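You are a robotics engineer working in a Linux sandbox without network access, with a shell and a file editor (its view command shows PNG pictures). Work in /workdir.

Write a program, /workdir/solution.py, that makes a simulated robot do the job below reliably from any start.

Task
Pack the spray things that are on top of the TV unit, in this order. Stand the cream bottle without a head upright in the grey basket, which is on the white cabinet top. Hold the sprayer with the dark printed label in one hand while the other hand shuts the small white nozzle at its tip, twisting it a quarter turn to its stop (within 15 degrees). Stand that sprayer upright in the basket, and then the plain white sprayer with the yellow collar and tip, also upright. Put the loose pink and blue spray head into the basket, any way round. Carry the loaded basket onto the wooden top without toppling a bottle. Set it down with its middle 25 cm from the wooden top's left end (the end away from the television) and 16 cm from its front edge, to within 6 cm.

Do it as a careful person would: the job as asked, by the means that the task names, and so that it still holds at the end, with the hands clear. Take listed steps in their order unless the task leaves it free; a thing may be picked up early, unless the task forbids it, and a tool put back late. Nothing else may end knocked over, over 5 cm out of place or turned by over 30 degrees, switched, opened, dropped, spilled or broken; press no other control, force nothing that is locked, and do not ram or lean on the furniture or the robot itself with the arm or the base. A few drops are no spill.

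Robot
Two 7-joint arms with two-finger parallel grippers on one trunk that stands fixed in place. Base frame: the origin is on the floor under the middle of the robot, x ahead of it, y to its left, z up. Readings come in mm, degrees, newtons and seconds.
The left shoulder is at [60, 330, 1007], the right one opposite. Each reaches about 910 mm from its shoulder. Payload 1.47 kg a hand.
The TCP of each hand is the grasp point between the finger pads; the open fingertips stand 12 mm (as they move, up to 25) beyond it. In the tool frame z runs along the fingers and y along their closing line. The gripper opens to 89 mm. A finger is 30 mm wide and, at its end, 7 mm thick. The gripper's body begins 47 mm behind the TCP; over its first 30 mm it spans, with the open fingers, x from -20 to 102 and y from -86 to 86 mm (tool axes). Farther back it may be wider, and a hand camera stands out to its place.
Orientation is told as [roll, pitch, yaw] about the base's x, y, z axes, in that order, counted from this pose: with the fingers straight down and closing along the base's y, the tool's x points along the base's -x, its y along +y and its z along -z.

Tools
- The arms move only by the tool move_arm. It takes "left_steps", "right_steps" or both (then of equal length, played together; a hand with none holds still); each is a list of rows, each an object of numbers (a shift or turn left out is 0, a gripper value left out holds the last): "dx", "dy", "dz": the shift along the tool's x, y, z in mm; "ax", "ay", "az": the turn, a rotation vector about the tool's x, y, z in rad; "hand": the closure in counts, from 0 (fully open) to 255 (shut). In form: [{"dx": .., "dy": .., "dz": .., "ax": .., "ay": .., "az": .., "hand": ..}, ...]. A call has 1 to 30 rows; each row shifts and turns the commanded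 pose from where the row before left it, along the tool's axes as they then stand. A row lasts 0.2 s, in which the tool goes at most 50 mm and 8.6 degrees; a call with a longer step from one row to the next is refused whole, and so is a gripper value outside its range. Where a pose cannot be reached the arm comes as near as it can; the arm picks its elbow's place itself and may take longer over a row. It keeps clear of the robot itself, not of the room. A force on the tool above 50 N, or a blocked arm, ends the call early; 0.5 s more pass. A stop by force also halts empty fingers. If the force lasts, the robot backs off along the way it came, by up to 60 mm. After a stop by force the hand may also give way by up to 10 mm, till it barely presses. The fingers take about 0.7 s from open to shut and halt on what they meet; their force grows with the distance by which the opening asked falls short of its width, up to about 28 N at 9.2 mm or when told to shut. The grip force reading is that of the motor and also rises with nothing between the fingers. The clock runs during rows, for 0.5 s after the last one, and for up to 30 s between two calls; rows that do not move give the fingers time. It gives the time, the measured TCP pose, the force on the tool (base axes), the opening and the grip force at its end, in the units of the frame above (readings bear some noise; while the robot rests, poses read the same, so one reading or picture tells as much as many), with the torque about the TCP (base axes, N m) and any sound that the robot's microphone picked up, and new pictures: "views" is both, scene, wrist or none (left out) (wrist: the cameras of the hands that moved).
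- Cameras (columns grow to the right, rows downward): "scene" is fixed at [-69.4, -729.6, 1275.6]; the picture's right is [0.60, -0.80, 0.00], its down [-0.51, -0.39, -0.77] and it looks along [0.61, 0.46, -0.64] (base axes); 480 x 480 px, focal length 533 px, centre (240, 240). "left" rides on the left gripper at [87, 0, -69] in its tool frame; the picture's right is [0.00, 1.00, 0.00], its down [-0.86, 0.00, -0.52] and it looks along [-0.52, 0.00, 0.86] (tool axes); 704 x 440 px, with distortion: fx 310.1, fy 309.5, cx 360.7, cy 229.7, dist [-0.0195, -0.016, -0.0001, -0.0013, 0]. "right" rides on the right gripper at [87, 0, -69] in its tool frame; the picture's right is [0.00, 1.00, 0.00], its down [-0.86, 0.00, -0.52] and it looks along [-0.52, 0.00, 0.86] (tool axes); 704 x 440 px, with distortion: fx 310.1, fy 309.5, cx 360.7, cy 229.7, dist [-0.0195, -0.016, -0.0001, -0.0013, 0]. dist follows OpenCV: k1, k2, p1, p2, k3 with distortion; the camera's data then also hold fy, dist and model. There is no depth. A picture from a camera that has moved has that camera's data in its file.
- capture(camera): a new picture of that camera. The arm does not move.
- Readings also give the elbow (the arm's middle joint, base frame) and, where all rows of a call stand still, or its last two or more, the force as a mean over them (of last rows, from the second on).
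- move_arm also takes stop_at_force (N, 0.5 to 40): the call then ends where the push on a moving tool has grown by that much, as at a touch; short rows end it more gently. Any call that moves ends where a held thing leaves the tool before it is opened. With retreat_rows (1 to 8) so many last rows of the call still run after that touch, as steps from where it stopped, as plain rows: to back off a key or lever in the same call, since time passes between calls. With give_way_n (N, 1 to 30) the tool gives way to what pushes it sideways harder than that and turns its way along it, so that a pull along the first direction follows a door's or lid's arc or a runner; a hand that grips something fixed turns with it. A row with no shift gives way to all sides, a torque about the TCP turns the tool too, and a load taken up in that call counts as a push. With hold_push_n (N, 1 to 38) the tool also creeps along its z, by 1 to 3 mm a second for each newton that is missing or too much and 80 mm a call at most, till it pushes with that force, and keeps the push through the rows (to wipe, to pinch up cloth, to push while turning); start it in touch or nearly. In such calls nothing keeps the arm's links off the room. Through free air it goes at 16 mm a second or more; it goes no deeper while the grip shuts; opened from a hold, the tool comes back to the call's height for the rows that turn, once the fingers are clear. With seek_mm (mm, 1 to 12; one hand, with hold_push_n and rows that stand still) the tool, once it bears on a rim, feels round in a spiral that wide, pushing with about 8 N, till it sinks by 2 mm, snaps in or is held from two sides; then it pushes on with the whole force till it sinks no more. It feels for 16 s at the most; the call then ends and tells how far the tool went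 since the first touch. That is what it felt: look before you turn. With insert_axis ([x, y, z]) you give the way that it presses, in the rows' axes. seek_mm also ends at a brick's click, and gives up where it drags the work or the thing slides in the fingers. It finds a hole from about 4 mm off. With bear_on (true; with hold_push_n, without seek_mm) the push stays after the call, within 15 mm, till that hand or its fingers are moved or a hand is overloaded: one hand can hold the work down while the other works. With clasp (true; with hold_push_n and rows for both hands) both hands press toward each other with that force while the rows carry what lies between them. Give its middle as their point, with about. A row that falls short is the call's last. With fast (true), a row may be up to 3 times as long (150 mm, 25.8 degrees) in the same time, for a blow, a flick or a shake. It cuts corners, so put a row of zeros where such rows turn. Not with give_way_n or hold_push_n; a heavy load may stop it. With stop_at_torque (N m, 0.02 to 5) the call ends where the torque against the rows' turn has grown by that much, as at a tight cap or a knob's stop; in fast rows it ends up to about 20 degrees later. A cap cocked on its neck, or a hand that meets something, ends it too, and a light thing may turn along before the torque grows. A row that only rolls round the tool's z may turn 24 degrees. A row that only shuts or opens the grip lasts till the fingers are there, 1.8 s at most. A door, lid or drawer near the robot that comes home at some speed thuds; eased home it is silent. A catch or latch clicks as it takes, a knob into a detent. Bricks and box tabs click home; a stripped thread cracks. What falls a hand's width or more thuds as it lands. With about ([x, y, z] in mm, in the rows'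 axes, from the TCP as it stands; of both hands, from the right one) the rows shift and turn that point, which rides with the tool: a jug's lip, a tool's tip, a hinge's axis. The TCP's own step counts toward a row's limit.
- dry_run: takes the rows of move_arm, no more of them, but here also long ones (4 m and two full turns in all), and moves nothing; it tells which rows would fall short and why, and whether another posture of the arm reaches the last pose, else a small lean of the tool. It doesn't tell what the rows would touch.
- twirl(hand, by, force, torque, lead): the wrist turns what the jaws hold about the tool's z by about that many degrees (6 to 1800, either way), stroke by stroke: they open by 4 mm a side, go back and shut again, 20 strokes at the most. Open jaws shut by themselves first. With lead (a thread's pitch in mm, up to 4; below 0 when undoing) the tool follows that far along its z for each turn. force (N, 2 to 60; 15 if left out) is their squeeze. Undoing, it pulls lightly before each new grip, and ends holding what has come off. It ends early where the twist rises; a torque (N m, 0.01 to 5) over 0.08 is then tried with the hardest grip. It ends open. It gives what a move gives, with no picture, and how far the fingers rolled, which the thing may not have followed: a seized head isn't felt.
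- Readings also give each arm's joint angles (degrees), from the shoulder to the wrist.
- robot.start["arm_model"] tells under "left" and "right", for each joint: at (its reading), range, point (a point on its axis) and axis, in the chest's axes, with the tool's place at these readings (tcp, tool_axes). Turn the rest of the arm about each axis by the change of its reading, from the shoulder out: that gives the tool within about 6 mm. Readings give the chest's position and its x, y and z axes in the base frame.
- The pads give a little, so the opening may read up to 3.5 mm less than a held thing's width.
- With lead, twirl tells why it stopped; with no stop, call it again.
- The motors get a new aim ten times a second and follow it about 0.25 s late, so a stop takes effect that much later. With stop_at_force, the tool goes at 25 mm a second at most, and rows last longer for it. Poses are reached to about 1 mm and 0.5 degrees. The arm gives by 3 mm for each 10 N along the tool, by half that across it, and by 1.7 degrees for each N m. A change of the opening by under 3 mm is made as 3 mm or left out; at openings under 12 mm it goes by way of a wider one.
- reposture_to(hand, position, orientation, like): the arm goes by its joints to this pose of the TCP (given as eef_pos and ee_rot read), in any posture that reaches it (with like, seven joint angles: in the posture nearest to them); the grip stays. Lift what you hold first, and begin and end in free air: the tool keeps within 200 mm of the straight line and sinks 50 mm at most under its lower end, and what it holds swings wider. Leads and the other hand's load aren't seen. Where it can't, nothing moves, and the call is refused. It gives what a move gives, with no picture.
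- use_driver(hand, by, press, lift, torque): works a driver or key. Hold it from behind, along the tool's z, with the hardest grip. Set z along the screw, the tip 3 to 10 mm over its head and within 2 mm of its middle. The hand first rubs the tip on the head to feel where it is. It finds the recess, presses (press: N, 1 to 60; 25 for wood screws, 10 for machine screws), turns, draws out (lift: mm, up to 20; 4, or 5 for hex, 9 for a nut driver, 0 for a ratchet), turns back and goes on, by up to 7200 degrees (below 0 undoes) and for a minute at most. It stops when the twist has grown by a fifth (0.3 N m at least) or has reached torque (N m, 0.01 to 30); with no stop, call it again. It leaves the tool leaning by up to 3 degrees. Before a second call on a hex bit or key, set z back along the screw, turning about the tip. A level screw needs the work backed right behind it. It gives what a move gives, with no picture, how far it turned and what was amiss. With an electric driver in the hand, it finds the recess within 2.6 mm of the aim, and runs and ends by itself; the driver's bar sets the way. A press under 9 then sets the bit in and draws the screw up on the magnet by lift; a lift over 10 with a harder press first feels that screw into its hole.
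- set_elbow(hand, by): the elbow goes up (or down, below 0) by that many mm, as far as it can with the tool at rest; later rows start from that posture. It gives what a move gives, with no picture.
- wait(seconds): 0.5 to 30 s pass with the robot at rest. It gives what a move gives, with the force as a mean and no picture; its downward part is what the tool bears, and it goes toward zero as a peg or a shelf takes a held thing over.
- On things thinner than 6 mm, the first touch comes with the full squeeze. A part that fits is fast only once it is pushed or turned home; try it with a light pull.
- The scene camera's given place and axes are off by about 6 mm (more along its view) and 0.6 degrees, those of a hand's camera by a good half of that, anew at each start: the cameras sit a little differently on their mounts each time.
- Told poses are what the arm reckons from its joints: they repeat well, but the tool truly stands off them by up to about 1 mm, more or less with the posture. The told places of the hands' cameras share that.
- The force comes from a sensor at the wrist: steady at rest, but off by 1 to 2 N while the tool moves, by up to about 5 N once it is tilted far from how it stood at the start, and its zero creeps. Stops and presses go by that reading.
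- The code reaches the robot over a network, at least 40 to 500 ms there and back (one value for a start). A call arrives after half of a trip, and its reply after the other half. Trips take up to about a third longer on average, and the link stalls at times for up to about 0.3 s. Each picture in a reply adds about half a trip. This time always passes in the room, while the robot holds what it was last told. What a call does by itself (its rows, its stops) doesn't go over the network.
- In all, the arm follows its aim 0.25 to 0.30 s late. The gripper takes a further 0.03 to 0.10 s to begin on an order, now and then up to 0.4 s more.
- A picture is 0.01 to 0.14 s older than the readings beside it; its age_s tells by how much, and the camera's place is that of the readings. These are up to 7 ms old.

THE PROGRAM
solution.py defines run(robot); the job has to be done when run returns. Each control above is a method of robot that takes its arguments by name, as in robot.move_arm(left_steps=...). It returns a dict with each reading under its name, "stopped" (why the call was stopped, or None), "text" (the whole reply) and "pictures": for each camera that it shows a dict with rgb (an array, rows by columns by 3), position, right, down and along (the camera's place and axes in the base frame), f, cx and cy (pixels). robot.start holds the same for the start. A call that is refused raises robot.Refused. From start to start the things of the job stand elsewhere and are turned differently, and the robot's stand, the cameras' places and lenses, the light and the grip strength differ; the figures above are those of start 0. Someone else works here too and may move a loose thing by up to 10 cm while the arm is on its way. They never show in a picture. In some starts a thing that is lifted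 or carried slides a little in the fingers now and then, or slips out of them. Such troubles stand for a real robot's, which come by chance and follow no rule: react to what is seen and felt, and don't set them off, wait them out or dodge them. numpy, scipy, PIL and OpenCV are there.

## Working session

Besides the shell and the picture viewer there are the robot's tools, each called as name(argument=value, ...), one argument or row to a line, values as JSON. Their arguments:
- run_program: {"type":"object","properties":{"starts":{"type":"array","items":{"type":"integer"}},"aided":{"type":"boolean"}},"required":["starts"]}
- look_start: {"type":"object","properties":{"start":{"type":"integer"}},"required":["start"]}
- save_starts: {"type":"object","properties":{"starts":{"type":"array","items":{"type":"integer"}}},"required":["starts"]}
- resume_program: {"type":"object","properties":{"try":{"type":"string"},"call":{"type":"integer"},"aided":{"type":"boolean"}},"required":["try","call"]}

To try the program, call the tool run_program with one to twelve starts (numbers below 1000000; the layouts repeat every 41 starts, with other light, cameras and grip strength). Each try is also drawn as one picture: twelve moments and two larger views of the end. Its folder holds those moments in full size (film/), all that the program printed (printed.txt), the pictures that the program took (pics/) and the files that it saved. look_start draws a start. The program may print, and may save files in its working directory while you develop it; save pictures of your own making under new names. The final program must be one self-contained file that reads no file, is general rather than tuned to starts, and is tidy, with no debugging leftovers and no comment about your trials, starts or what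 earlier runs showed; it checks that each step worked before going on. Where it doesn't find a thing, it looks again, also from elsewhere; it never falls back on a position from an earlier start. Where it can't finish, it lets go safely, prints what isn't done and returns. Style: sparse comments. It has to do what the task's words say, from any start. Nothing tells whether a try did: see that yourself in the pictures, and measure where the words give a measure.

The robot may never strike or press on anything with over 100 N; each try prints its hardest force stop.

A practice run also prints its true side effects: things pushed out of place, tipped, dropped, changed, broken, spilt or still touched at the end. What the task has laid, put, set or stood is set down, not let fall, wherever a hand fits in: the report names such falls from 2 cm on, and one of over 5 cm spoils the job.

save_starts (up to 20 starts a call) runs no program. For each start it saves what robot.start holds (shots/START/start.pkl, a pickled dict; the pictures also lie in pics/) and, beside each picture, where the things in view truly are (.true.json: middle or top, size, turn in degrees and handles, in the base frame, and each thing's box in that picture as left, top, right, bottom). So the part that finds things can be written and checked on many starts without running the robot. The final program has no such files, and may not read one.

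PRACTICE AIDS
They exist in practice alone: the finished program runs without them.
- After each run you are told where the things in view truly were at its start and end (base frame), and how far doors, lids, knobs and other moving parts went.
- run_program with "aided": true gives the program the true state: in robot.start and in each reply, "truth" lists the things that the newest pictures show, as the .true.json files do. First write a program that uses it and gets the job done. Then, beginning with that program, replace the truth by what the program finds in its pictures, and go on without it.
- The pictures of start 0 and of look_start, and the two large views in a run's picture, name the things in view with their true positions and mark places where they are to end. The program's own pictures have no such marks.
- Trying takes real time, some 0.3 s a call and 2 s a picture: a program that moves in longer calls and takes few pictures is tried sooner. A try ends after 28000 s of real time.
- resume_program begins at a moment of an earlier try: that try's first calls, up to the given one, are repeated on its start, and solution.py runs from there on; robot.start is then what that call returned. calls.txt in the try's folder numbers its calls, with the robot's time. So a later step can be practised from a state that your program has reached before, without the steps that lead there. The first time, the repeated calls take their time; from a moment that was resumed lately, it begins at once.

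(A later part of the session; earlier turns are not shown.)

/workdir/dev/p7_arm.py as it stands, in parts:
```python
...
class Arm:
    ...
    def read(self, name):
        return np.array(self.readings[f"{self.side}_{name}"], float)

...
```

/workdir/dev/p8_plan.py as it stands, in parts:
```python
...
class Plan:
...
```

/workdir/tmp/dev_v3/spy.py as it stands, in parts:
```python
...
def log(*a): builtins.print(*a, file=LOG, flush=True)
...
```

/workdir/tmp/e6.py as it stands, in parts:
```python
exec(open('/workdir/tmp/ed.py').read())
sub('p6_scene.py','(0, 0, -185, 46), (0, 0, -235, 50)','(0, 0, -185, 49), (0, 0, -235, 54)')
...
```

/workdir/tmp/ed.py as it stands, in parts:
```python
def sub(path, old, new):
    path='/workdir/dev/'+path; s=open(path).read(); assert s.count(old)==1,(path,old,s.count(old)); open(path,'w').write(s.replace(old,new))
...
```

```bash
cd /workdir && cat dev/p1_base.py dev/p6_scene.py dev/spy.py dev/spy2.py dev/build.sh dev/show.sh
```

```text
import copy
import functools
import itertools
from dataclasses import dataclass

import cv2
import numpy as np
from scipy import ndimage
from scipy.sparse.csgraph import dijkstra
from scipy.spatial import ConvexHull
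from scipy.spatial.distance import cdist
from scipy.spatial.transform import Rotation

UP = np.array([0.0, 0.0, 1.0])
DOWNWARD = np.diag([-1.0, 1.0, -1.0])


class Mishap(Exception):
    """A step went wrong; it may be tried again after a new look."""
    tries = 1


class Missing(Mishap):
    """A whole search was in vain."""
    tries = 4


# ---------------------------------------------------------------- geometry

def unit(v):
    v = np.asarray(v, float)
    return v / np.maximum(np.linalg.norm(v, axis=-1, keepdims=True), 1e-9)


def norm(v):
    return np.linalg.norm(v, axis=-1)


def turn(axis, degrees):
    vector = unit(axis) * np.radians(np.asarray(degrees, float))[..., None]
    return Rotation.from_rotvec(vector.reshape(-1, 3)).as_matrix().reshape(vector.shape + (3,))


def yawed(degrees):
    return turn(UP, degrees)


def angle_between(a, b):
    return np.degrees(np.arccos(np.clip(np.sum(unit(a) * unit(b), -1), -1, 1)))


def bearing(v):
    return np.degrees(np.arctan2(v[..., 1], v[..., 0]))


def wrap(degrees, period=360):
    return (degrees + period / 2) % period - period / 2


def ramp(values, low, high):
    return np.clip((values - low) / (high - low), 0, 1)


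def grid(*ranges):
    return np.stack(np.meshgrid(*ranges, indexing="ij"), -1).reshape(-1, len(ranges)).astype(float)


def lines(*chains, step=4.0):
    """Points along polylines, and beside each the point a millimetre further on."""
    points, ahead = [], []
    for chain in chains:
        for a, b in itertools.pairwise(np.asarray(chain, float)):
            count = max(1, round(norm(b - a) / step))
            points.append(a + (np.arange(count)[:, None] + 0.5) / count * (b - a))
            ahead.append(points[-1] + unit(b - a))
    return np.concatenate(points), np.concatenate(ahead)


def peaks(rows, scores, apart, count):
    """The best rows that differ from each other by more than apart in some column."""
    found, scores = [], scores.copy()
    while len(found) < count and np.isfinite(scores).any():
        found.append(rows[np.argmax(scores)])
        scores[(np.abs(rows - found[-1]) <= apart).all(1)] = -np.inf
    return np.array(found)


def cheapest(costs, count):
    order = np.argsort(costs)[:count]
    return order[np.isfinite(costs[order])]


def aim(heading, tilt, roll):
    """Tool axes: fingers tilted from straight down toward a heading; at roll 180 the camera is on top."""
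    return yawed(heading) @ turn([0, -1, 0], tilt) @ yawed(roll) @ DOWNWARD


@dataclass
class Pose:
    p: np.ndarray
    R: np.ndarray

    def __post_init__(self):
        self.p, self.R = np.asarray(self.p, float), np.asarray(self.R, float)
        batch = np.broadcast_shapes(self.p.shape[:-1], self.R.shape[:-2])
        self.p, self.R = np.broadcast_to(self.p, batch + (3,)), np.broadcast_to(self.R, batch + (3, 3))

    def __matmul__(self, other):
        return Pose(self.p + (self.R @ other.p[..., None])[..., 0], self.R @ other.R)

    def __getitem__(self, index):
        return Pose(self.p[index], self.R[index])

    def __len__(self):
        return len(self.p)

    @property
    def inverse(self):
        back = np.swapaxes(self.R, -1, -2)
        return Pose(-(back @ self.p[..., None])[..., 0], back)

    @property
    def tilt(self):
        return angle_between(self.R[..., 2], UP)

    def apply(self, points):
        return points @ np.swapaxes(self.R, -1, -2) + self.p[..., None, :]

    def at(self, point):
        return self.p + self.R @ np.asarray(point, float)

    def local(self, points):
        return (points - self.p) @ self.R

    def shifted(self, by):
        return Pose(self.p + by, self.R)

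    def backed(self, distance):
        return Pose(self.p - np.asarray(distance)[..., None] * self.R[..., 2], self.R)

    def toward(self, other, share):
        twist = Rotation.from_matrix(self.R.T @ other.R).as_rotvec()
        share = np.asarray(share, float)[..., None]
        return Pose(self.p + share * (other.p - self.p), self.R @ Rotation.from_rotvec(share * twist).as_matrix())

    def gap(self, other):
        return norm(self.p - other.p), np.degrees(Rotation.from_matrix(self.inverse.R @ other.R).magnitude())


def stack(poses):
    return Pose(np.array([pose.p for pose in poses]), np.array([pose.R for pose in poses]))


def level(rows, height):
    """Upright poses from rows of x, y and yaw."""
    rows = np.asarray(rows, float)
    return Pose(rows * [1, 1, 0] + np.multiply.outer(height, UP), yawed(rows[..., 2]))


# ---------------------------------------------------------------- clearance

FAR = 3000
FURNITURE = {
    "wall": ((WALL, -FAR, 0), (FAR, FAR, FAR)),
    "cabinet": ((CABINET_FRONT, -FAR, 0), (WALL, CABINET_LEFT, CABINET_TOP - 3)),
    "wood": ((0, -FAR, 0), (WALL, 0, WOOD_TOP - 3)),
    "switches": ((WALL - 24, 38, 580), (FAR, 187, 674)),
    "television": ((170, -FAR, 0), (FAR, -570, 915)),
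    "television foot": ((55, -FAR, 0), (FAR, -645, 500)),
    "cloth": ((175, 360, 0), (FAR, 520, 440)),
    "desk": ((-FAR, 595, 0), (FAR, FAR, 810)),
    "things on the desk": ((-FAR, 700, 0), (FAR, FAR, 950)),
}
UNSEEN = ((0, -600, 0), (FAR, 500, 650))
ROBOT = [((-FAR, -FAR, 660), (175, FAR, 745)), ((-FAR, 240, 660), (145, 420, 1080)), ((-FAR, -420, 660), (145, -240, 1080))]
ABOVE_THINGS = WOOD_TOP + 230
SLACK = 16


def box_distance(points, low, high):
    beyond = np.maximum(np.array(low) - points, points - np.array(high))
    return norm(np.maximum(beyond, 0)) + np.minimum(beyond.max(-1), 0)


def past_spheres(points, spheres):
    return (cdist(points.reshape(-1, 3), spheres[:, :3]) - spheres[:, 3]).min(1).reshape(points.shape[:-1])


def fingertip(opening):
    return 25 - 13 * (opening / 89) ** 2


def hand_spheres(opening, closing_to=None):
    """Spheres round a hand in its tool frame, as rows of x, y, z and radius."""
    half, tip = opening / 2, fingertip(opening if closing_to is None else closing_to)
    knuckle = [np.interp(opening, [0, 37, 89], place) for place in ([41, 58, 76], [-40, -50, -70])]
    side = [(x, half + 6.5, tip - back, 6.5) for x in (-9, 0, 9) for back in (6, 18, 30)]
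    side += [(x, y, z, 11) for x in (-7, 7) for y, z in ((half + 15, tip - 45), knuckle)]
    side += [(0, 30, -78, 23), (0, 27, -105, 27), (0, 14, -140, 38)]
    middle = [(0, 0, -78, 23), (0, 0, -185, 49), (0, 0, -235, 54), (-45, 0, -150, 27),
              (86, 0, -73, 24), (62, 0, -95, 15), (40, 0, -115, 15)]
    return np.r_[side, np.array(side) * [1, -1, 1, 1], middle]


def padded(points, radius):
    return np.c_[points, np.full(len(points), radius)]


def placed(poses, spheres):
    centres = poses.apply(spheres[:, :3])
    return np.concatenate([centres, np.broadcast_to(spheres[:, 3:], centres.shape[:-1] + (1,))], -1)


def crowding(gap, least=2.5, ample=22):
    return np.where(gap < least, np.inf, (np.maximum(ample - gap, 0) / 11) ** 2)


def centre(name, pose):
    return pose.at(HEAD_WEIGHT if name == SPRAY_HEAD else BODY)


def shift(name, before, after):
    """How far a thing has moved; for the basket, its farthest corner."""
    if name == BASKET:
        return norm(before.apply(Basket.rim) - after.apply(Basket.rim)).max()
    return norm(centre(name, before) - centre(name, after))


class Scene:
    """Where the room and the loose things are believed to be."""

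    def __init__(self):
        self.room = None
        self.poses, self.sightings = {}, {}
        self.unsure = set(SHAPES)
        self.furniture, self.busy_arm = dict(FURNITURE), None

    def distance(self, points, skip=()):
        local = self.room.local(points)
        fields = [box_distance(local, *box) for name, box in self.furniture.items() if name not in skip]
        fields += [box_distance(points, *box) for box in ROBOT]
        fields += [SHAPES[name].distance(pose.local(points)) for name, pose in self.poses.items() if name not in skip]
        if self.busy_arm is not None:
            fields.append(past_spheres(points, self.busy_arm))
        return np.min(fields, 0)

    def gap(self, spheres, skip=()):
        return (self.distance(spheres[..., :3], skip) - spheres[..., 3]).min(-1)

    def hides(self, eye, points, skip=()):
        """Whether something stands between an eye and each point."""
        way = unit(eye - points)[..., None, :] * np.arange(12, 260, 7.0)[:, None]
        return self.distance(points[..., None, :] + way, (*skip, "unseen", "switches")).min(-1) < 1

    def spots(self, step):
        """Points all over the two tops."""
        return self.room.apply(grid(np.arange(CABINET_FRONT, WALL, step), np.arange(CABINET_RIGHT, CABINET_LEFT, step), [0]))

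    def over_basket(self, points, inset=15):
        if BASKET not in self.poses:
            return np.zeros(np.shape(points)[:-1], bool)
        return past_rim(self.poses[BASKET].local(points)) < -inset

    def surface(self, points):
        """The height of the furniture under points."""
        local = self.room.local(points)
        return np.where((local[..., 0] > 0) & (local[..., 1] < 0), WOOD_TOP, CABINET_TOP)

    def ground(self, points):
        floor = self.poses[BASKET].p[2] + BASKET_FLOOR if BASKET in self.poses else 0
        return np.where(self.over_basket(points), floor, self.surface(points))

    def packed(self, name):
        pose = self.poses[name]
        if name == SPRAY_HEAD:
            middle = pose.at([0, 0, 0])
            return self.over_basket(middle, 5) and self.over_basket(pose.at(HEAD_WEIGHT)) \
                and pose.at(HEAD_WEIGHT)[2] < self.ground(middle) + RIM_HEIGHT
        return self.over_basket(pose.p, 45) and pose.tilt < 12

    def put(self, name, pose, sightings=()):
        if name == BASKET and name in self.poses and shift(name, self.poses[name], pose) > SLACK:
            for rider in self.contents():
                self.poses[rider], self.sightings[rider] = pose @ self.poses[BASKET].inverse @ self.poses[rider], ()
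        self.poses[name], self.sightings[name] = pose, sightings
        self.unsure.discard(name)

    def forget(self, name):
        self.unsure.add(name)
        if name != BASKET:
            self.poses.pop(name, None)

    def contents(self):
        return [name for name, pose in self.poses.items() if name != BASKET and self.over_basket(centre(name, pose))]


import pickle, time, traceback, builtins
np.set_printoptions(precision=1, suppress=True, linewidth=190)
LOG = open('log.txt', 'w')
def log(*a): builtins.print(*a, file=LOG, flush=True)
def print(*a): log('>>', *a); builtins.print(*a)
OBS = []
def sprayer_truth(T, body, nozzle):
    b, n = T.get(body), T.get(nozzle)
    if not b: return None
    if not n: return None
    a, d = unit(n['axis']), np.array(n['centre']) - b['centre']
    R = Rotation.align_vectors([a, unit(d)], [NOZZLE_AXIS, unit(NOZZLE - [0, 0, 77.5])], [1, 3])[0].as_matrix()
    return Pose(np.array(b['centre']) - R @ [0, 0, 77.5], R)
def truths(things):
    T = {t['name']: t for t in things}; P = {}
    c = T.get('spray bottle')
    if c and c['tilt'] < 12: P[CREAM] = Pose(np.array(c['centre']) - [0, 0, 77.5], np.eye(3))
    elif c and c['tilt'] > 80:
        R = yawed(c['yaw']) @ turn([0, 1, 0], 90); P[CREAM] = Pose(np.array(c['centre']) - R @ [0, 0, 77.5], R)
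    for name, body, nozzle in ((LABELLED, 'garden sprayer', 'triggerless white spray head nozzle'), (PLAIN, 'triggerless sprayer', 'triggerless yellow-tipped spray head nozzle')):
        p = sprayer_truth(T, body, nozzle)
        if p is not None: P[name] = p
    b = T.get('basket')
    if b: P[BASKET] = Pose(np.array(b['centre']) - [0, 0, 53.5], yawed(b['yaw']))
    h, n, t = (T.get('pink and blue spray head' + k) for k in ('', ' nozzle', ' trigger'))
    if h and n:
        Z = np.array(n['centre']) - h['centre'] - 43.5 * unit(n['axis']); X = unit(n['axis'])
        Z = unit(Z - X * (X @ Z)); P[SPRAY_HEAD] = Pose(h['centre'], np.c_[X, np.cross(Z, X), Z])
    return P, T
class Spy:
    def __init__(s, robot):
        s.robot, s.start, s.Refused, s.n, s.P, s.T, s.job = robot, robot.start, robot.Refused, 0, {}, {}, None
        s.note(robot.start)
    def note(s, r):
        P, T = truths([t for t in r.get('truth', []) if not (t['name'] == 'basket' and t['centre'][2] > 700)]); s.P.update(P); s.T.update(T); s.fresh = P if r.get('pictures') else s.fresh
        if s.job is None: Spy.it = s
        for cam, pic in (r.get('pictures') or {}).items():
            if cam == 'scene': continue
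            o = dict(n=s.n, cam=cam, truth=T, opening=r.get(cam + '_opening'), stack=[f.name for f in traceback.extract_stack()[-9:-3]])
            if s.job:
                a = s.job.arms[cam == 'right']
                o.update(opening=a.opening, load=a.load and (a.load.name, a.load.hold.p, a.load.hold.R), poses={k: (v.p, v.R) for k, v in s.job.scene.poses.items()},
                         other=a.other.load and (a.other.load.name, a.other.held.p, a.other.held.R), room=s.job.scene.room and s.job.scene.room.p)
            OBS.append(o); pickle.dump(OBS, open('obs.pkl', 'wb'))
    def __getattr__(s, control):
        def call(**k):
            who = [f.name for f in traceback.extract_stack()[-6:-1] if f.name not in ('call', 'repeat', 'work', 'run', 'run_job')]
            try: r = getattr(s.robot, control)(**k)
            except s.Refused as e:
                log('REFUSED', control, e, k.get('hand') and s.job.arms[k['hand'] == 'right'].read('joint angles'), {a: np.array(b) for a, b in k.items()}, who, k.get('hand') and s.job.arms[k['hand'] != 'right'].read('joint angles')); raise
            s.n += 1; s.note(r)
            h = k.get('hand') or k.get('camera') or ('left' if 'left_steps' in k else 'right' if 'right_steps' in k else None)
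            if h is None: log(s.n, 'wait', *(np.array(r[x + '_moment']) * 1000 for x in ('left', 'right')), *(np.array(r[x + '_contact_force']) for x in ('left', 'right')), r['left_opening'], r['right_opening'])
            elif control == 'capture': log(s.n, 'look', h[0], '/'.join(who))
            else:
                off = np.abs(np.array(k['like']) - r[h + '_joint angles']).max().round() if 'like' in k else ''
                log(s.n, 't%d' % r['time'], h[0], '/'.join(who[-3:]), np.array(r[h + '_eef_pos']), 'F', np.array(r[h + '_contact_force']), 'o', r[h + '_opening'], off, r['stopped'] or '', r.get('sound') or '')
            return r
        return call
run_job = run
def run(robot):
    spy = Spy(robot); init = Job.__init__; close_on = Job.close_on
    def spy_init(job, r):
        init(job, r); spy.job = job; job.lookout.spy = spy
    def spy_close(job, name, plan):
        t = job.scene.poses[name] @ plan.grips.tools[plan.index]
        log('PLAN', name, plan.arm.side, 'w', plan.grips.width, 'cost %.1f heading %d tilt %d' % (plan.cost, bearing(t.R[:, 2]), 180 - t.tilt), 'goal', plan.goal.p, 'tilt %d' % plan.goal.tilt, 'sway', plan.sway)
        return close_on(job, name, plan)
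    Job.__init__, Job.close_on = spy_init, spy_close
    t0 = time.process_time()
    try: run_job(spy)
    except Exception:
        log(traceback.format_exc()); builtins.print('CRASH')
    log('cpu', time.process_time() - t0, 'MB', __import__('resource').getrusage(0).ru_maxrss // 1024)
def err(name, pose):
    t = Spy.it.P.get(name)
    if name == SPRAY_HEAD and 'pink and blue spray head' in Spy.it.T: return 'e%.1f t%d' % (norm(pose.p - Spy.it.T['pink and blue spray head']['centre']), pose.tilt) + ('/%d' % pose.gap(t)[1] if t is not None else '')
    if t is None: return 'at %s t%d' % (pose.p, pose.tilt)
    return 'e%.1f' % norm(pose.p - t.p) + ('/%d' % abs(wrap(pose.gap(t)[1], 180 if name == BASKET else 360)) if name != CREAM else '') + (' t%d' % pose.tilt if pose.tilt > 1 else '')
def short(n): return n.split()[1][:4]
def wrapped(owner, name, after):
    f = owner[name] if isinstance(owner, dict) else getattr(owner, name)
    def g(*a, **k):
        r = f(*a, **k); after(r, *a); return r
    owner.__setitem__(name, g) if isinstance(owner, dict) else setattr(owner, name, g)
wrapped(Lookout, 'match', lambda r, s, n, v: r and log('   match', short(n), 'q%.2f' % r[1], err(n, r[0]), 'moved %.0f' % shift(n, r[0], s.scene.poses[n])))
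wrapped(Lookout, 'detect', lambda r, s, n, v: log('   DETECT', short(n), r, *[short(k) + ' ' + err(k, p) for k, p in s.scene.poses.items()]))
wrapped(globals(), 'identify', lambda r, sc, n, v, b: log('   DETECT id', r[0] and short(r[0]), err(r[0], r[1]) if r[0] else '', 'slants', [int(angle_between(x.pose.p - b.at(COLLAR), UP)) for x in v]))
wrapped(globals(), 'find_body', lambda r, sc, n, v, s: len(v) == 2 and log('   body q%.2f t%d' % (r[1], r[0].tilt)))
wrapped(globals(), 'find_head', lambda r, *a: log('   DETECT head q%.2f' % r[1], err(SPRAY_HEAD, r[0])))
wrapped(globals(), 'find_room', lambda r, *a: log('   room q%.2f' % r[1], r[0].p, r[0].p[:2] - (np.array(Spy.it.T['wooden tv unit top']['top'])[:2] + [-160, 281]) if 'wooden tv unit top' in Spy.it.T else ''))
wrapped(globals(), 'fit_held', lambda r, sc, l, t, v: log('   hold', short(l.name), len(v), 'q%.2f g%.2f' % r[1:], err(l.name, r[0]), 'change', np.array(r[0].gap(t @ l.hold))))
#!/bin/bash
# build.sh aid|spy|final
cd /workdir
case $1 in
 aid) cat dev/p[0-9]_*.py dev/aid.py dev/q2_job.py dev/spy.py > solution.py;;
 spy) cat dev/p[0-9]_*.py dev/q1_*.py dev/q2_job.py dev/spy.py dev/spy2.py > solution.py;;
 drop) cat dev/p[0-9]_*.py dev/q1_*.py dev/q2_job.py dev/spy.py dev/spy2.py dev/spy3.py > solution.py;;
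 final) cat dev/p[0-9]_*.py dev/q1_*.py dev/q2_job.py > solution.py;;
esac
python3 dev/lint.py solution.py $2
#!/bin/bash
# the notable lines of runs' logs
for d in "$@"; do echo "== $d"; grep -E "PLAN|DETECT|>>|MOVED|hold|off |REFUSED|Trace|Error|File|cpu|stopped \(|thud|ERR|close_on/grip.* o [0-9]\.|pinch_nozzle/grip" $d/log.txt | sed -E 's/  */ /g; s/(\.[0-9])[0-9]+/\1/g; s/the //g; s/pink and blue spray //; s/spy_close\///' | cut -c1-${W:-150}; done
```

```bash
cd /workdir && python3 - <<'EOF'
exec(open('tmp/ed.py').read())
sub('spy.py', """            elif control == 'capture': log""", """            elif 'left_steps' in k and 'right_steps' in k: log(s.n, 't%d' % r['time'], 'BOTH', '/'.join(who[-3:]), *[x for a in ('left', 'right') for x in (np.array(r[a + '_eef_pos']), 'F', np.array(r[a + '_contact_force']), 'o', r[a + '_opening'])], r['stopped'] or '', r.get('sound') or '')
            elif control == 'capture': log""")
EOF
dev/build.sh spy; cat dev/q1_lookout.py; sed -n 1,85p dev/fake.py
```

```text
# ---------------------------------------------------------------- looking

SURVEY = [(170, 170), (140, -130), (140, -400)]
CORNERS = [(260, 60), (260, 260), (60, 400), (30, 60), (260, -250), (30, -300)]


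class Lookout:
    """Keeps the scene in line with what the hands' cameras see."""

    def __init__(self, scene, arms):
        self.scene, self.arms = scene, arms
        self.first_views = [arm.view(arm.readings["pictures"][arm.side]) for arm in arms]
        self.doubts = {}

    def look_at(self, target, distance, earlier=(), skip=(), slant=0):
        """A view of a point by the free hand best placed for it, keeping above things that may be anywhere."""
        self.scene.furniture["unseen"] = UNSEEN
        try:
            cost, tool, posture, arm = min(((*arm.viewpoint(target, distance, earlier, skip, slant), arm)
                                            for arm in self.arms if not arm.load), key=lambda option: option[0])
            if cost == np.inf:
                raise Mishap("no hand can get a view")
            if norm(arm.other.pose.p - tool.p) < 330:
                arm.other.park()
            arm.rise()
            arm.travel(tool, posture)
        finally:
            del self.scene.furniture["unseen"]
        return arm.look()

    def survey(self):
        scene, views = self.scene, list(self.first_views)
        scene.room, quality = find_room(views)
        for spot in SURVEY + CORNERS:
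            if spot in SURVEY or quality < 1:
                views.append(self.look_at(scene.room.at([*spot, WOOD_TOP]), 500))
                scene.room, quality = find_room(views)
        if quality < 1:
            raise Mishap("the furniture is not to be seen")
        for name in (BASKET, *BOTTLES, SPRAY_HEAD):
            if name in scene.unsure and not self.detect(name, views) and name != SPRAY_HEAD:
                self.find(name)
        return True

    def detect(self, name, views):
        """Searches the views for a thing, looks closer at what may be it, and tells whether it was found."""
        if name == BASKET:
            pose, quality = find_basket(self.scene, views, self.scene.spots(14), np.arange(0, 180, 7.5))
            if quality > LEAST_MATCH[name]:
                self.scene.put(name, pose, views[-2:])
        elif name == SPRAY_HEAD:
            self.study_head(views)
        else:
            for body in bottle_bodies(self.scene, name, views, len(self.missing_bottles()) + 2):
                self.study_bottle(body)
                if not self.missing_bottles():
                    break
        return name not in self.scene.unsure

    def missing_bottles(self):
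        return [name for name in BOTTLES if name in self.scene.unsure and name not in self.scene.poses]

    def study_bottle(self, body):
        """Looks at what may be a bottle from several sides till it is clear which one it is."""
        scene, missing, close = self.scene, self.missing_bottles(), []
        while len(close) < 4:
            close.append(self.look_at(body.at(110 * UP), 350, close, slant=35))
            if len(close) > 1:
                body, quality = find_body(scene, missing[0], close[-2:], body.at(BODY))
                if quality < 0.25:
                    return
                name, pose = identify(scene, missing[0], close[-2:], body)
                if name in missing:
                    pose, quality = fit_resting(scene, name, pose, close[-2:], 4, sigmas=(1.5, 0))
                    if quality > LEAST_MATCH[name] + 0.04 * (4 - len(close)):
                        return scene.put(name, pose, close[-2:])
                elif name:
                    return

    def study_head(self, views):
        """Looks at the pinkest spot from several sides till the loose head's pose is clear."""
        scene, close = self.scene, []
        spot = pink_spot(scene, views, scene.spots(6))
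        while spot is not None and len(close) < 4:
            close.append(self.look_at(spot, 330, close))
            spot = pink_spot(scene, close, scene.spots(6))
            if spot is not None and len(close) > 1:
                pose, quality = find_head(scene, close, spot)
                if quality > (0.48 if len(close) < 4 else 0.35):
                    return scene.put(SPRAY_HEAD, pose, close)

    def find(self, name):
        """Makes sure of a thing: from where a hand is, then from above its last place, then by a search."""
        if name in self.scene.unsure and name in self.scene.poses:
            last = centre(name, self.scene.poses[name])
            nearest = min((arm for arm in self.arms if not arm.load), key=lambda arm: norm(arm.pose.p - last))
            if not self.follow(name, nearest.look()):
                self.follow(name, self.look_at(last, 430, skip=(name,)))
        if name in self.scene.unsure:
            self.seek(name)

    def seek(self, name):
        """Finds a thing anew, round its last place and then all over the tops."""
        scene, views = self.scene, []
        targets = [scene.room.at([*spot, WOOD_TOP]) for spot in SURVEY + CORNERS]
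        if name in scene.poses:
            last = centre(name, scene.poses[name])
            targets = [last, last] + sorted(targets, key=lambda target: norm(target - last))
        scene.forget(name)
        for target in targets:
            views.append(self.look_at(target, 430, views[-1:], (name,)))
            if self.detect(name, views[-2:]):
                return
        if name in (LABELLED, PLAIN):
            # One sprayer may have been taken for the other, so both are sought anew.
            for twin in {LABELLED, PLAIN}.difference(scene.contents()):
                scene.forget(twin)
        raise Missing(f"{name} is nowhere to be seen")

    def find_all(self):
        for name in SHAPES:
            if name != SPRAY_HEAD or name in self.scene.poses:
                self.find(name)

    def match(self, name, view):
        """A thing's pose and how well it matches in one view, near where it is believed to be; None out of sight."""
        scene, believed = self.scene, self.scene.poses[name]
        if outline_score(scene, name, believed, [view], 0)[1] < 240:
            return None
        best = fit_resting(scene, name, believed, [view])
        if name == BASKET and best[1] < 0.56:
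            # A basket that was pushed along one of its sides still matches fairly well.
            spots = believed.p + grid(*[np.arange(-112, 113, 14)] * 2, [0])
            other = find_basket(scene, [view], spots, bearing(believed.R[:, 0]) + np.arange(-30, 31, 7.5))
            best = other if other[1] > best[1] + 0.08 else best
        return best

    def follow(self, name, view):
        """Refines a thing's pose with a new view. False if it has moved or is gone, None if it is out of sight."""
        scene, earlier, match = self.scene, self.scene.sightings[name], self.match(name, view)
        if match is None:
            return None
        pose, quality = match
        if quality < LEAST_MATCH[name] or shift(name, scene.poses[name], pose) > SLACK:
            return False
        if earlier:
            joint, quality = fit_resting(scene, name, pose, [view, view, *earlier], 3, sigmas=(1.5, 0))
            if quality > LEAST_MATCH[name] and shift(name, joint, pose) < 8:
                pose = joint
        scene.put(name, pose, [*earlier[:2], view])
        return True

    def confirm(self, name, view):
        """Checks that a thing and those round it still are where they were; a doubt once cleared up is let rest."""
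        poses, moved = self.scene.poses, [name] if self.follow(name, view) is False else []
        for other in sorted(poses.keys() - {name}):
            pose, quality = self.match(other, view) or (poses[other], 1)
            if quality < 0.24 or shift(other, poses[other], pose) > 1.5 * SLACK:
                moved.append(other)
        moved = [each for each in moved if each not in self.doubts or shift(each, self.doubts[each], poses[each]) > SLACK]
        if moved:
            self.doubts.update({each: poses[each] for each in moved})
            self.scene.unsure.update(moved)
            raise Mishap(f"{' and '.join(moved)} may have moved")

    def side_view(self, holder):
        """A view of what a hand holds by the other hand, if that can get one."""
        helper, target = holder.other, centre(holder.load.name, holder.held)
        self.scene.busy_arm = holder.bare_spheres
        try:
            cost, tool, posture = helper.viewpoint(target, 300, (), (), 65)
        finally:
            self.scene.busy_arm = None
        if cost == np.inf:
            return []
        helper.travel(tool, posture)
        view = helper.look()
        helper.park()
        return [view]

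    def check_hold(self, arm, views):
        """Finds out whether a thing has slid in a hand; it then hides what lies behind it in these views."""
        name = arm.load.name
        pose, quality, gain = fit_held(self.scene, arm.load, arm.pose, views)
        if len(views) == 1 and (name == SPRAY_HEAD or gain > 0.05 and shift(name, arm.held, pose) > 7):
            views = views + self.side_view(arm)
            pose, quality, gain = fit_held(self.scene, arm.load, arm.pose, views)
        if quality > 0.3 and gain > (0.2 if len(views) == 1 else 0.02 if name == SPRAY_HEAD else 0.08):
            arm.load.hold = arm.pose.inverse @ pose
        for view in views:
            view.blockers = np.r_[view.blockers, placed(arm.held, arm.load.spheres + [0, 0, 0, 10])]

    def review(self):
        view = self.look_at(self.scene.poses[BASKET].at(BODY), 430, skip=tuple(SHAPES))
        self.scene.unsure.update([name for name in SHAPES if not self.follow(name, view)])
        self.find_all()
        return True
# offline kinematic stand-in for the robot, with true places instead of vision
exec(open('/workdir/dev/off.py').read())
def true_poses(T):
    P={}
    for n,k in ((CREAM,'spray bottle'),(LABELLED,'garden sprayer'),(PLAIN,'triggerless sprayer')):
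        if k in T: P[n]=Pose(np.array(T[k]['centre'])-[0,0,77],yawed(90))
    P[BASKET]=Pose([*T['basket']['centre'][:2],420],yawed(T['basket']['yaw']))
    return P
def head_truth(T):
    h=T['pink and blue spray head']; n=T.get('pink and blue spray head nozzle'); t=T.get('pink and blue spray head trigger')
    if n and t:
        X=unit(n['axis']); Y=unit(t['axis']); Y=unit(Y-X*(X@Y)); return Pose(h['centre'],np.c_[X,Y,np.cross(X,Y)])
class Fake:
    class Refused(Exception): pass
    def __init__(s,i):
        s.start=start(i); s.s=dict(s.start); s.t=0; s.legs=0; s.worst=99; s.roll=0
    def bind(s,job): s.job=job; s.A={a.side:a for a in job.arms}
    def setq(s,h,q):
        P=s.A[h].kinematics.forward(q[None])[0][0]
        s.s[h+'_joint angles']=q; s.s[h+'_eef_pos']=P.p; s.s[h+'_ee_rot']=Rotation.from_matrix(P.R@DOWNWARD).as_euler('xyz',True)
    def reply(s,stopped=None): s.s['stopped']=stopped; return dict(s.s)
    def reposture_to(s,hand,position,orientation,like):
        g=Pose([position],[Rotation.from_euler('xyz',orientation,True).as_matrix()@DOWNWARD])
        q,ok=s.A[hand].kinematics.solve(g,[like]); assert ok[0]; s.setq(hand,q[0]); s.legs+=1; s.t+=3; return s.reply()
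    def wait(s,seconds): s.t+=seconds; return s.reply()
    def capture(s,camera): return s.reply()
    def move_arm(s,stop_at_force=None,give_way_n=None,**k):
        if len(k)>1: return [s.move_arm(stop_at_force,**{key:rows}) for key,rows in k.items()][-1]
        (key,rows),=k.items(); h=key.split('_')[0]; a=s.A[h]; P=a.pose; q=a.read('joint angles'); s.t+=.7+.2*len(rows)
        if 'hand' in rows[0]:
            w=OPEN*(1-rows[0]['hand']/255); s.roll=0; s.s[h+'_moment']=np.zeros(3)
            s.s[h+'_opening']=w or (14.5 if a.other.load and a.other.load.name!=BASKET else s.width); return s.reply()
        for r in rows:
            P=P@Pose([r['dx'],r['dy'],r['dz']],Rotation.from_rotvec([r['ax'],r['ay'],r['az']]).as_matrix())
            q=a.kinematics.solve(stack([P]),[q])[0][0]; s.setq(h,q)
            if a.other.load and a.opening==14.5:
                s.roll+=np.degrees(r['az']); s.s[h+'_moment']=-P.R[:,2]*2*(0.035+0.007*max(0,s.roll-92))
            if stop_at_force and a.load:
                held=P@a.load.hold; low=held.apply(SHAPES[a.load.name].corners)[:,2].min()
                if low<(a.scene.surface if a.load.name==BASKET else a.scene.ground)(held.p)+1: return s.reply('force')
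        return s.reply()
exec(compile(open('dev/q1_lookout.py').read(),'dev/q1_lookout.py','exec'))
class Eye:
    def __init__(s,a): s.pose=a.pose@MOUNT
class Lookout(Lookout):
    def __init__(s,scene,arms): s.scene,s.arms,s.doubts=scene,arms,{}
    def survey(s):
        s.scene.room=Pose(np.array(s.T['wooden tv unit top']['top'])*[1,1,0]+[-160,281,0],np.eye(3))
        for spot in SURVEY: s.look_at(s.scene.room.at([*spot,WOOD_TOP]),500)
        for n,p in s.P.items(): s.scene.put(n,p)
        s.look_at(centre(SPRAY_HEAD,s.P[SPRAY_HEAD]),330)
        return True
    def find(s,n): s.scene.unsure.discard(n)
    def seek(s,n): s.scene.unsure.discard(n)
    def confirm(s,n,v): pass
    def check_hold(s,a,v):
        if len(v)==1 and (a.load.name==SPRAY_HEAD or os.environ.get('ALL')):
            w=s.side_view(a); t=centre(a.load.name,a.held)
            w or s.notes.append('NO SIDE')
    def review(s): s.scene.unsure.clear(); return True
Arm.look=lambda s:Eye(s)
exec(compile(open('dev/q2_job.py').read(),'dev/q2_job.py','exec'))
GR=all_grips(); all_grips=lambda:GR
def why(scene,sph,skip=()):
    pts,r=sph[...,:3],sph[...,3]; L=scene.room.local(pts); d={n:box_distance(L,*b)-r for n,b in scene.furniture.items()}
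    d['robot']=np.min([box_distance(pts,*b) for b in ROBOT],0)-r
    d.update({n:SHAPES[n].distance(p.local(pts))-r for n,p in scene.poses.items()})
    return {n[-12:]:(int(v.min()),int(v.reshape(-1,v.shape[-1]).min(0).argmin())) for n,v in d.items() if v.min()<22 and n not in skip}
def play(i,change=None,verbose=False):
    r=Fake(i); job=Job(r); r.bind(job); T=truth(i); job.lookout.T=T
    P=true_poses(T); H=pickle.load(open('tmp/heads.pkl','rb'))[i]; P[SPRAY_HEAD]=Pose(*H)
    if change: change(P,job,Pose(np.array(T['wooden tv unit top']['top'])*[1,1,0]+[-160,281,0],np.eye(3)))
    job.lookout.P=P; job.lookout.notes=notes=[]; t0=time.time()
    close=job.close_on
    def close_on(name,plan):
        r.width=plan.grips.width; t=job.scene.poses[name]@plan.grips.tools[plan.index]
        (name==BASKET or plan.cost>4) and notes.append('%s %s c%.1f'%(name.split()[1][:3],plan.arm.side[0],plan.cost)+(' %d,%d>%d'%(*plan.grips.tools.p[plan.index,:2],bearing(plan.goal.R[:,0])) if name==BASKET else '')); return close(name,plan)
    job.close_on=close_on
    if verbose: verbose(job)
    try: job.work(); job.tidy_up()
    except Mishap as e: notes.append('STOP %s'%e)
    left=job.undone()
    print(i,left or 'ok','|'.join(notes),'legs',r.legs,'sim %d cpu %d'%(r.t,time.time()-t0),flush=True); return job
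if __name__=='__main__':
    for i in map(int,sys.argv[1:]): play(i)
```

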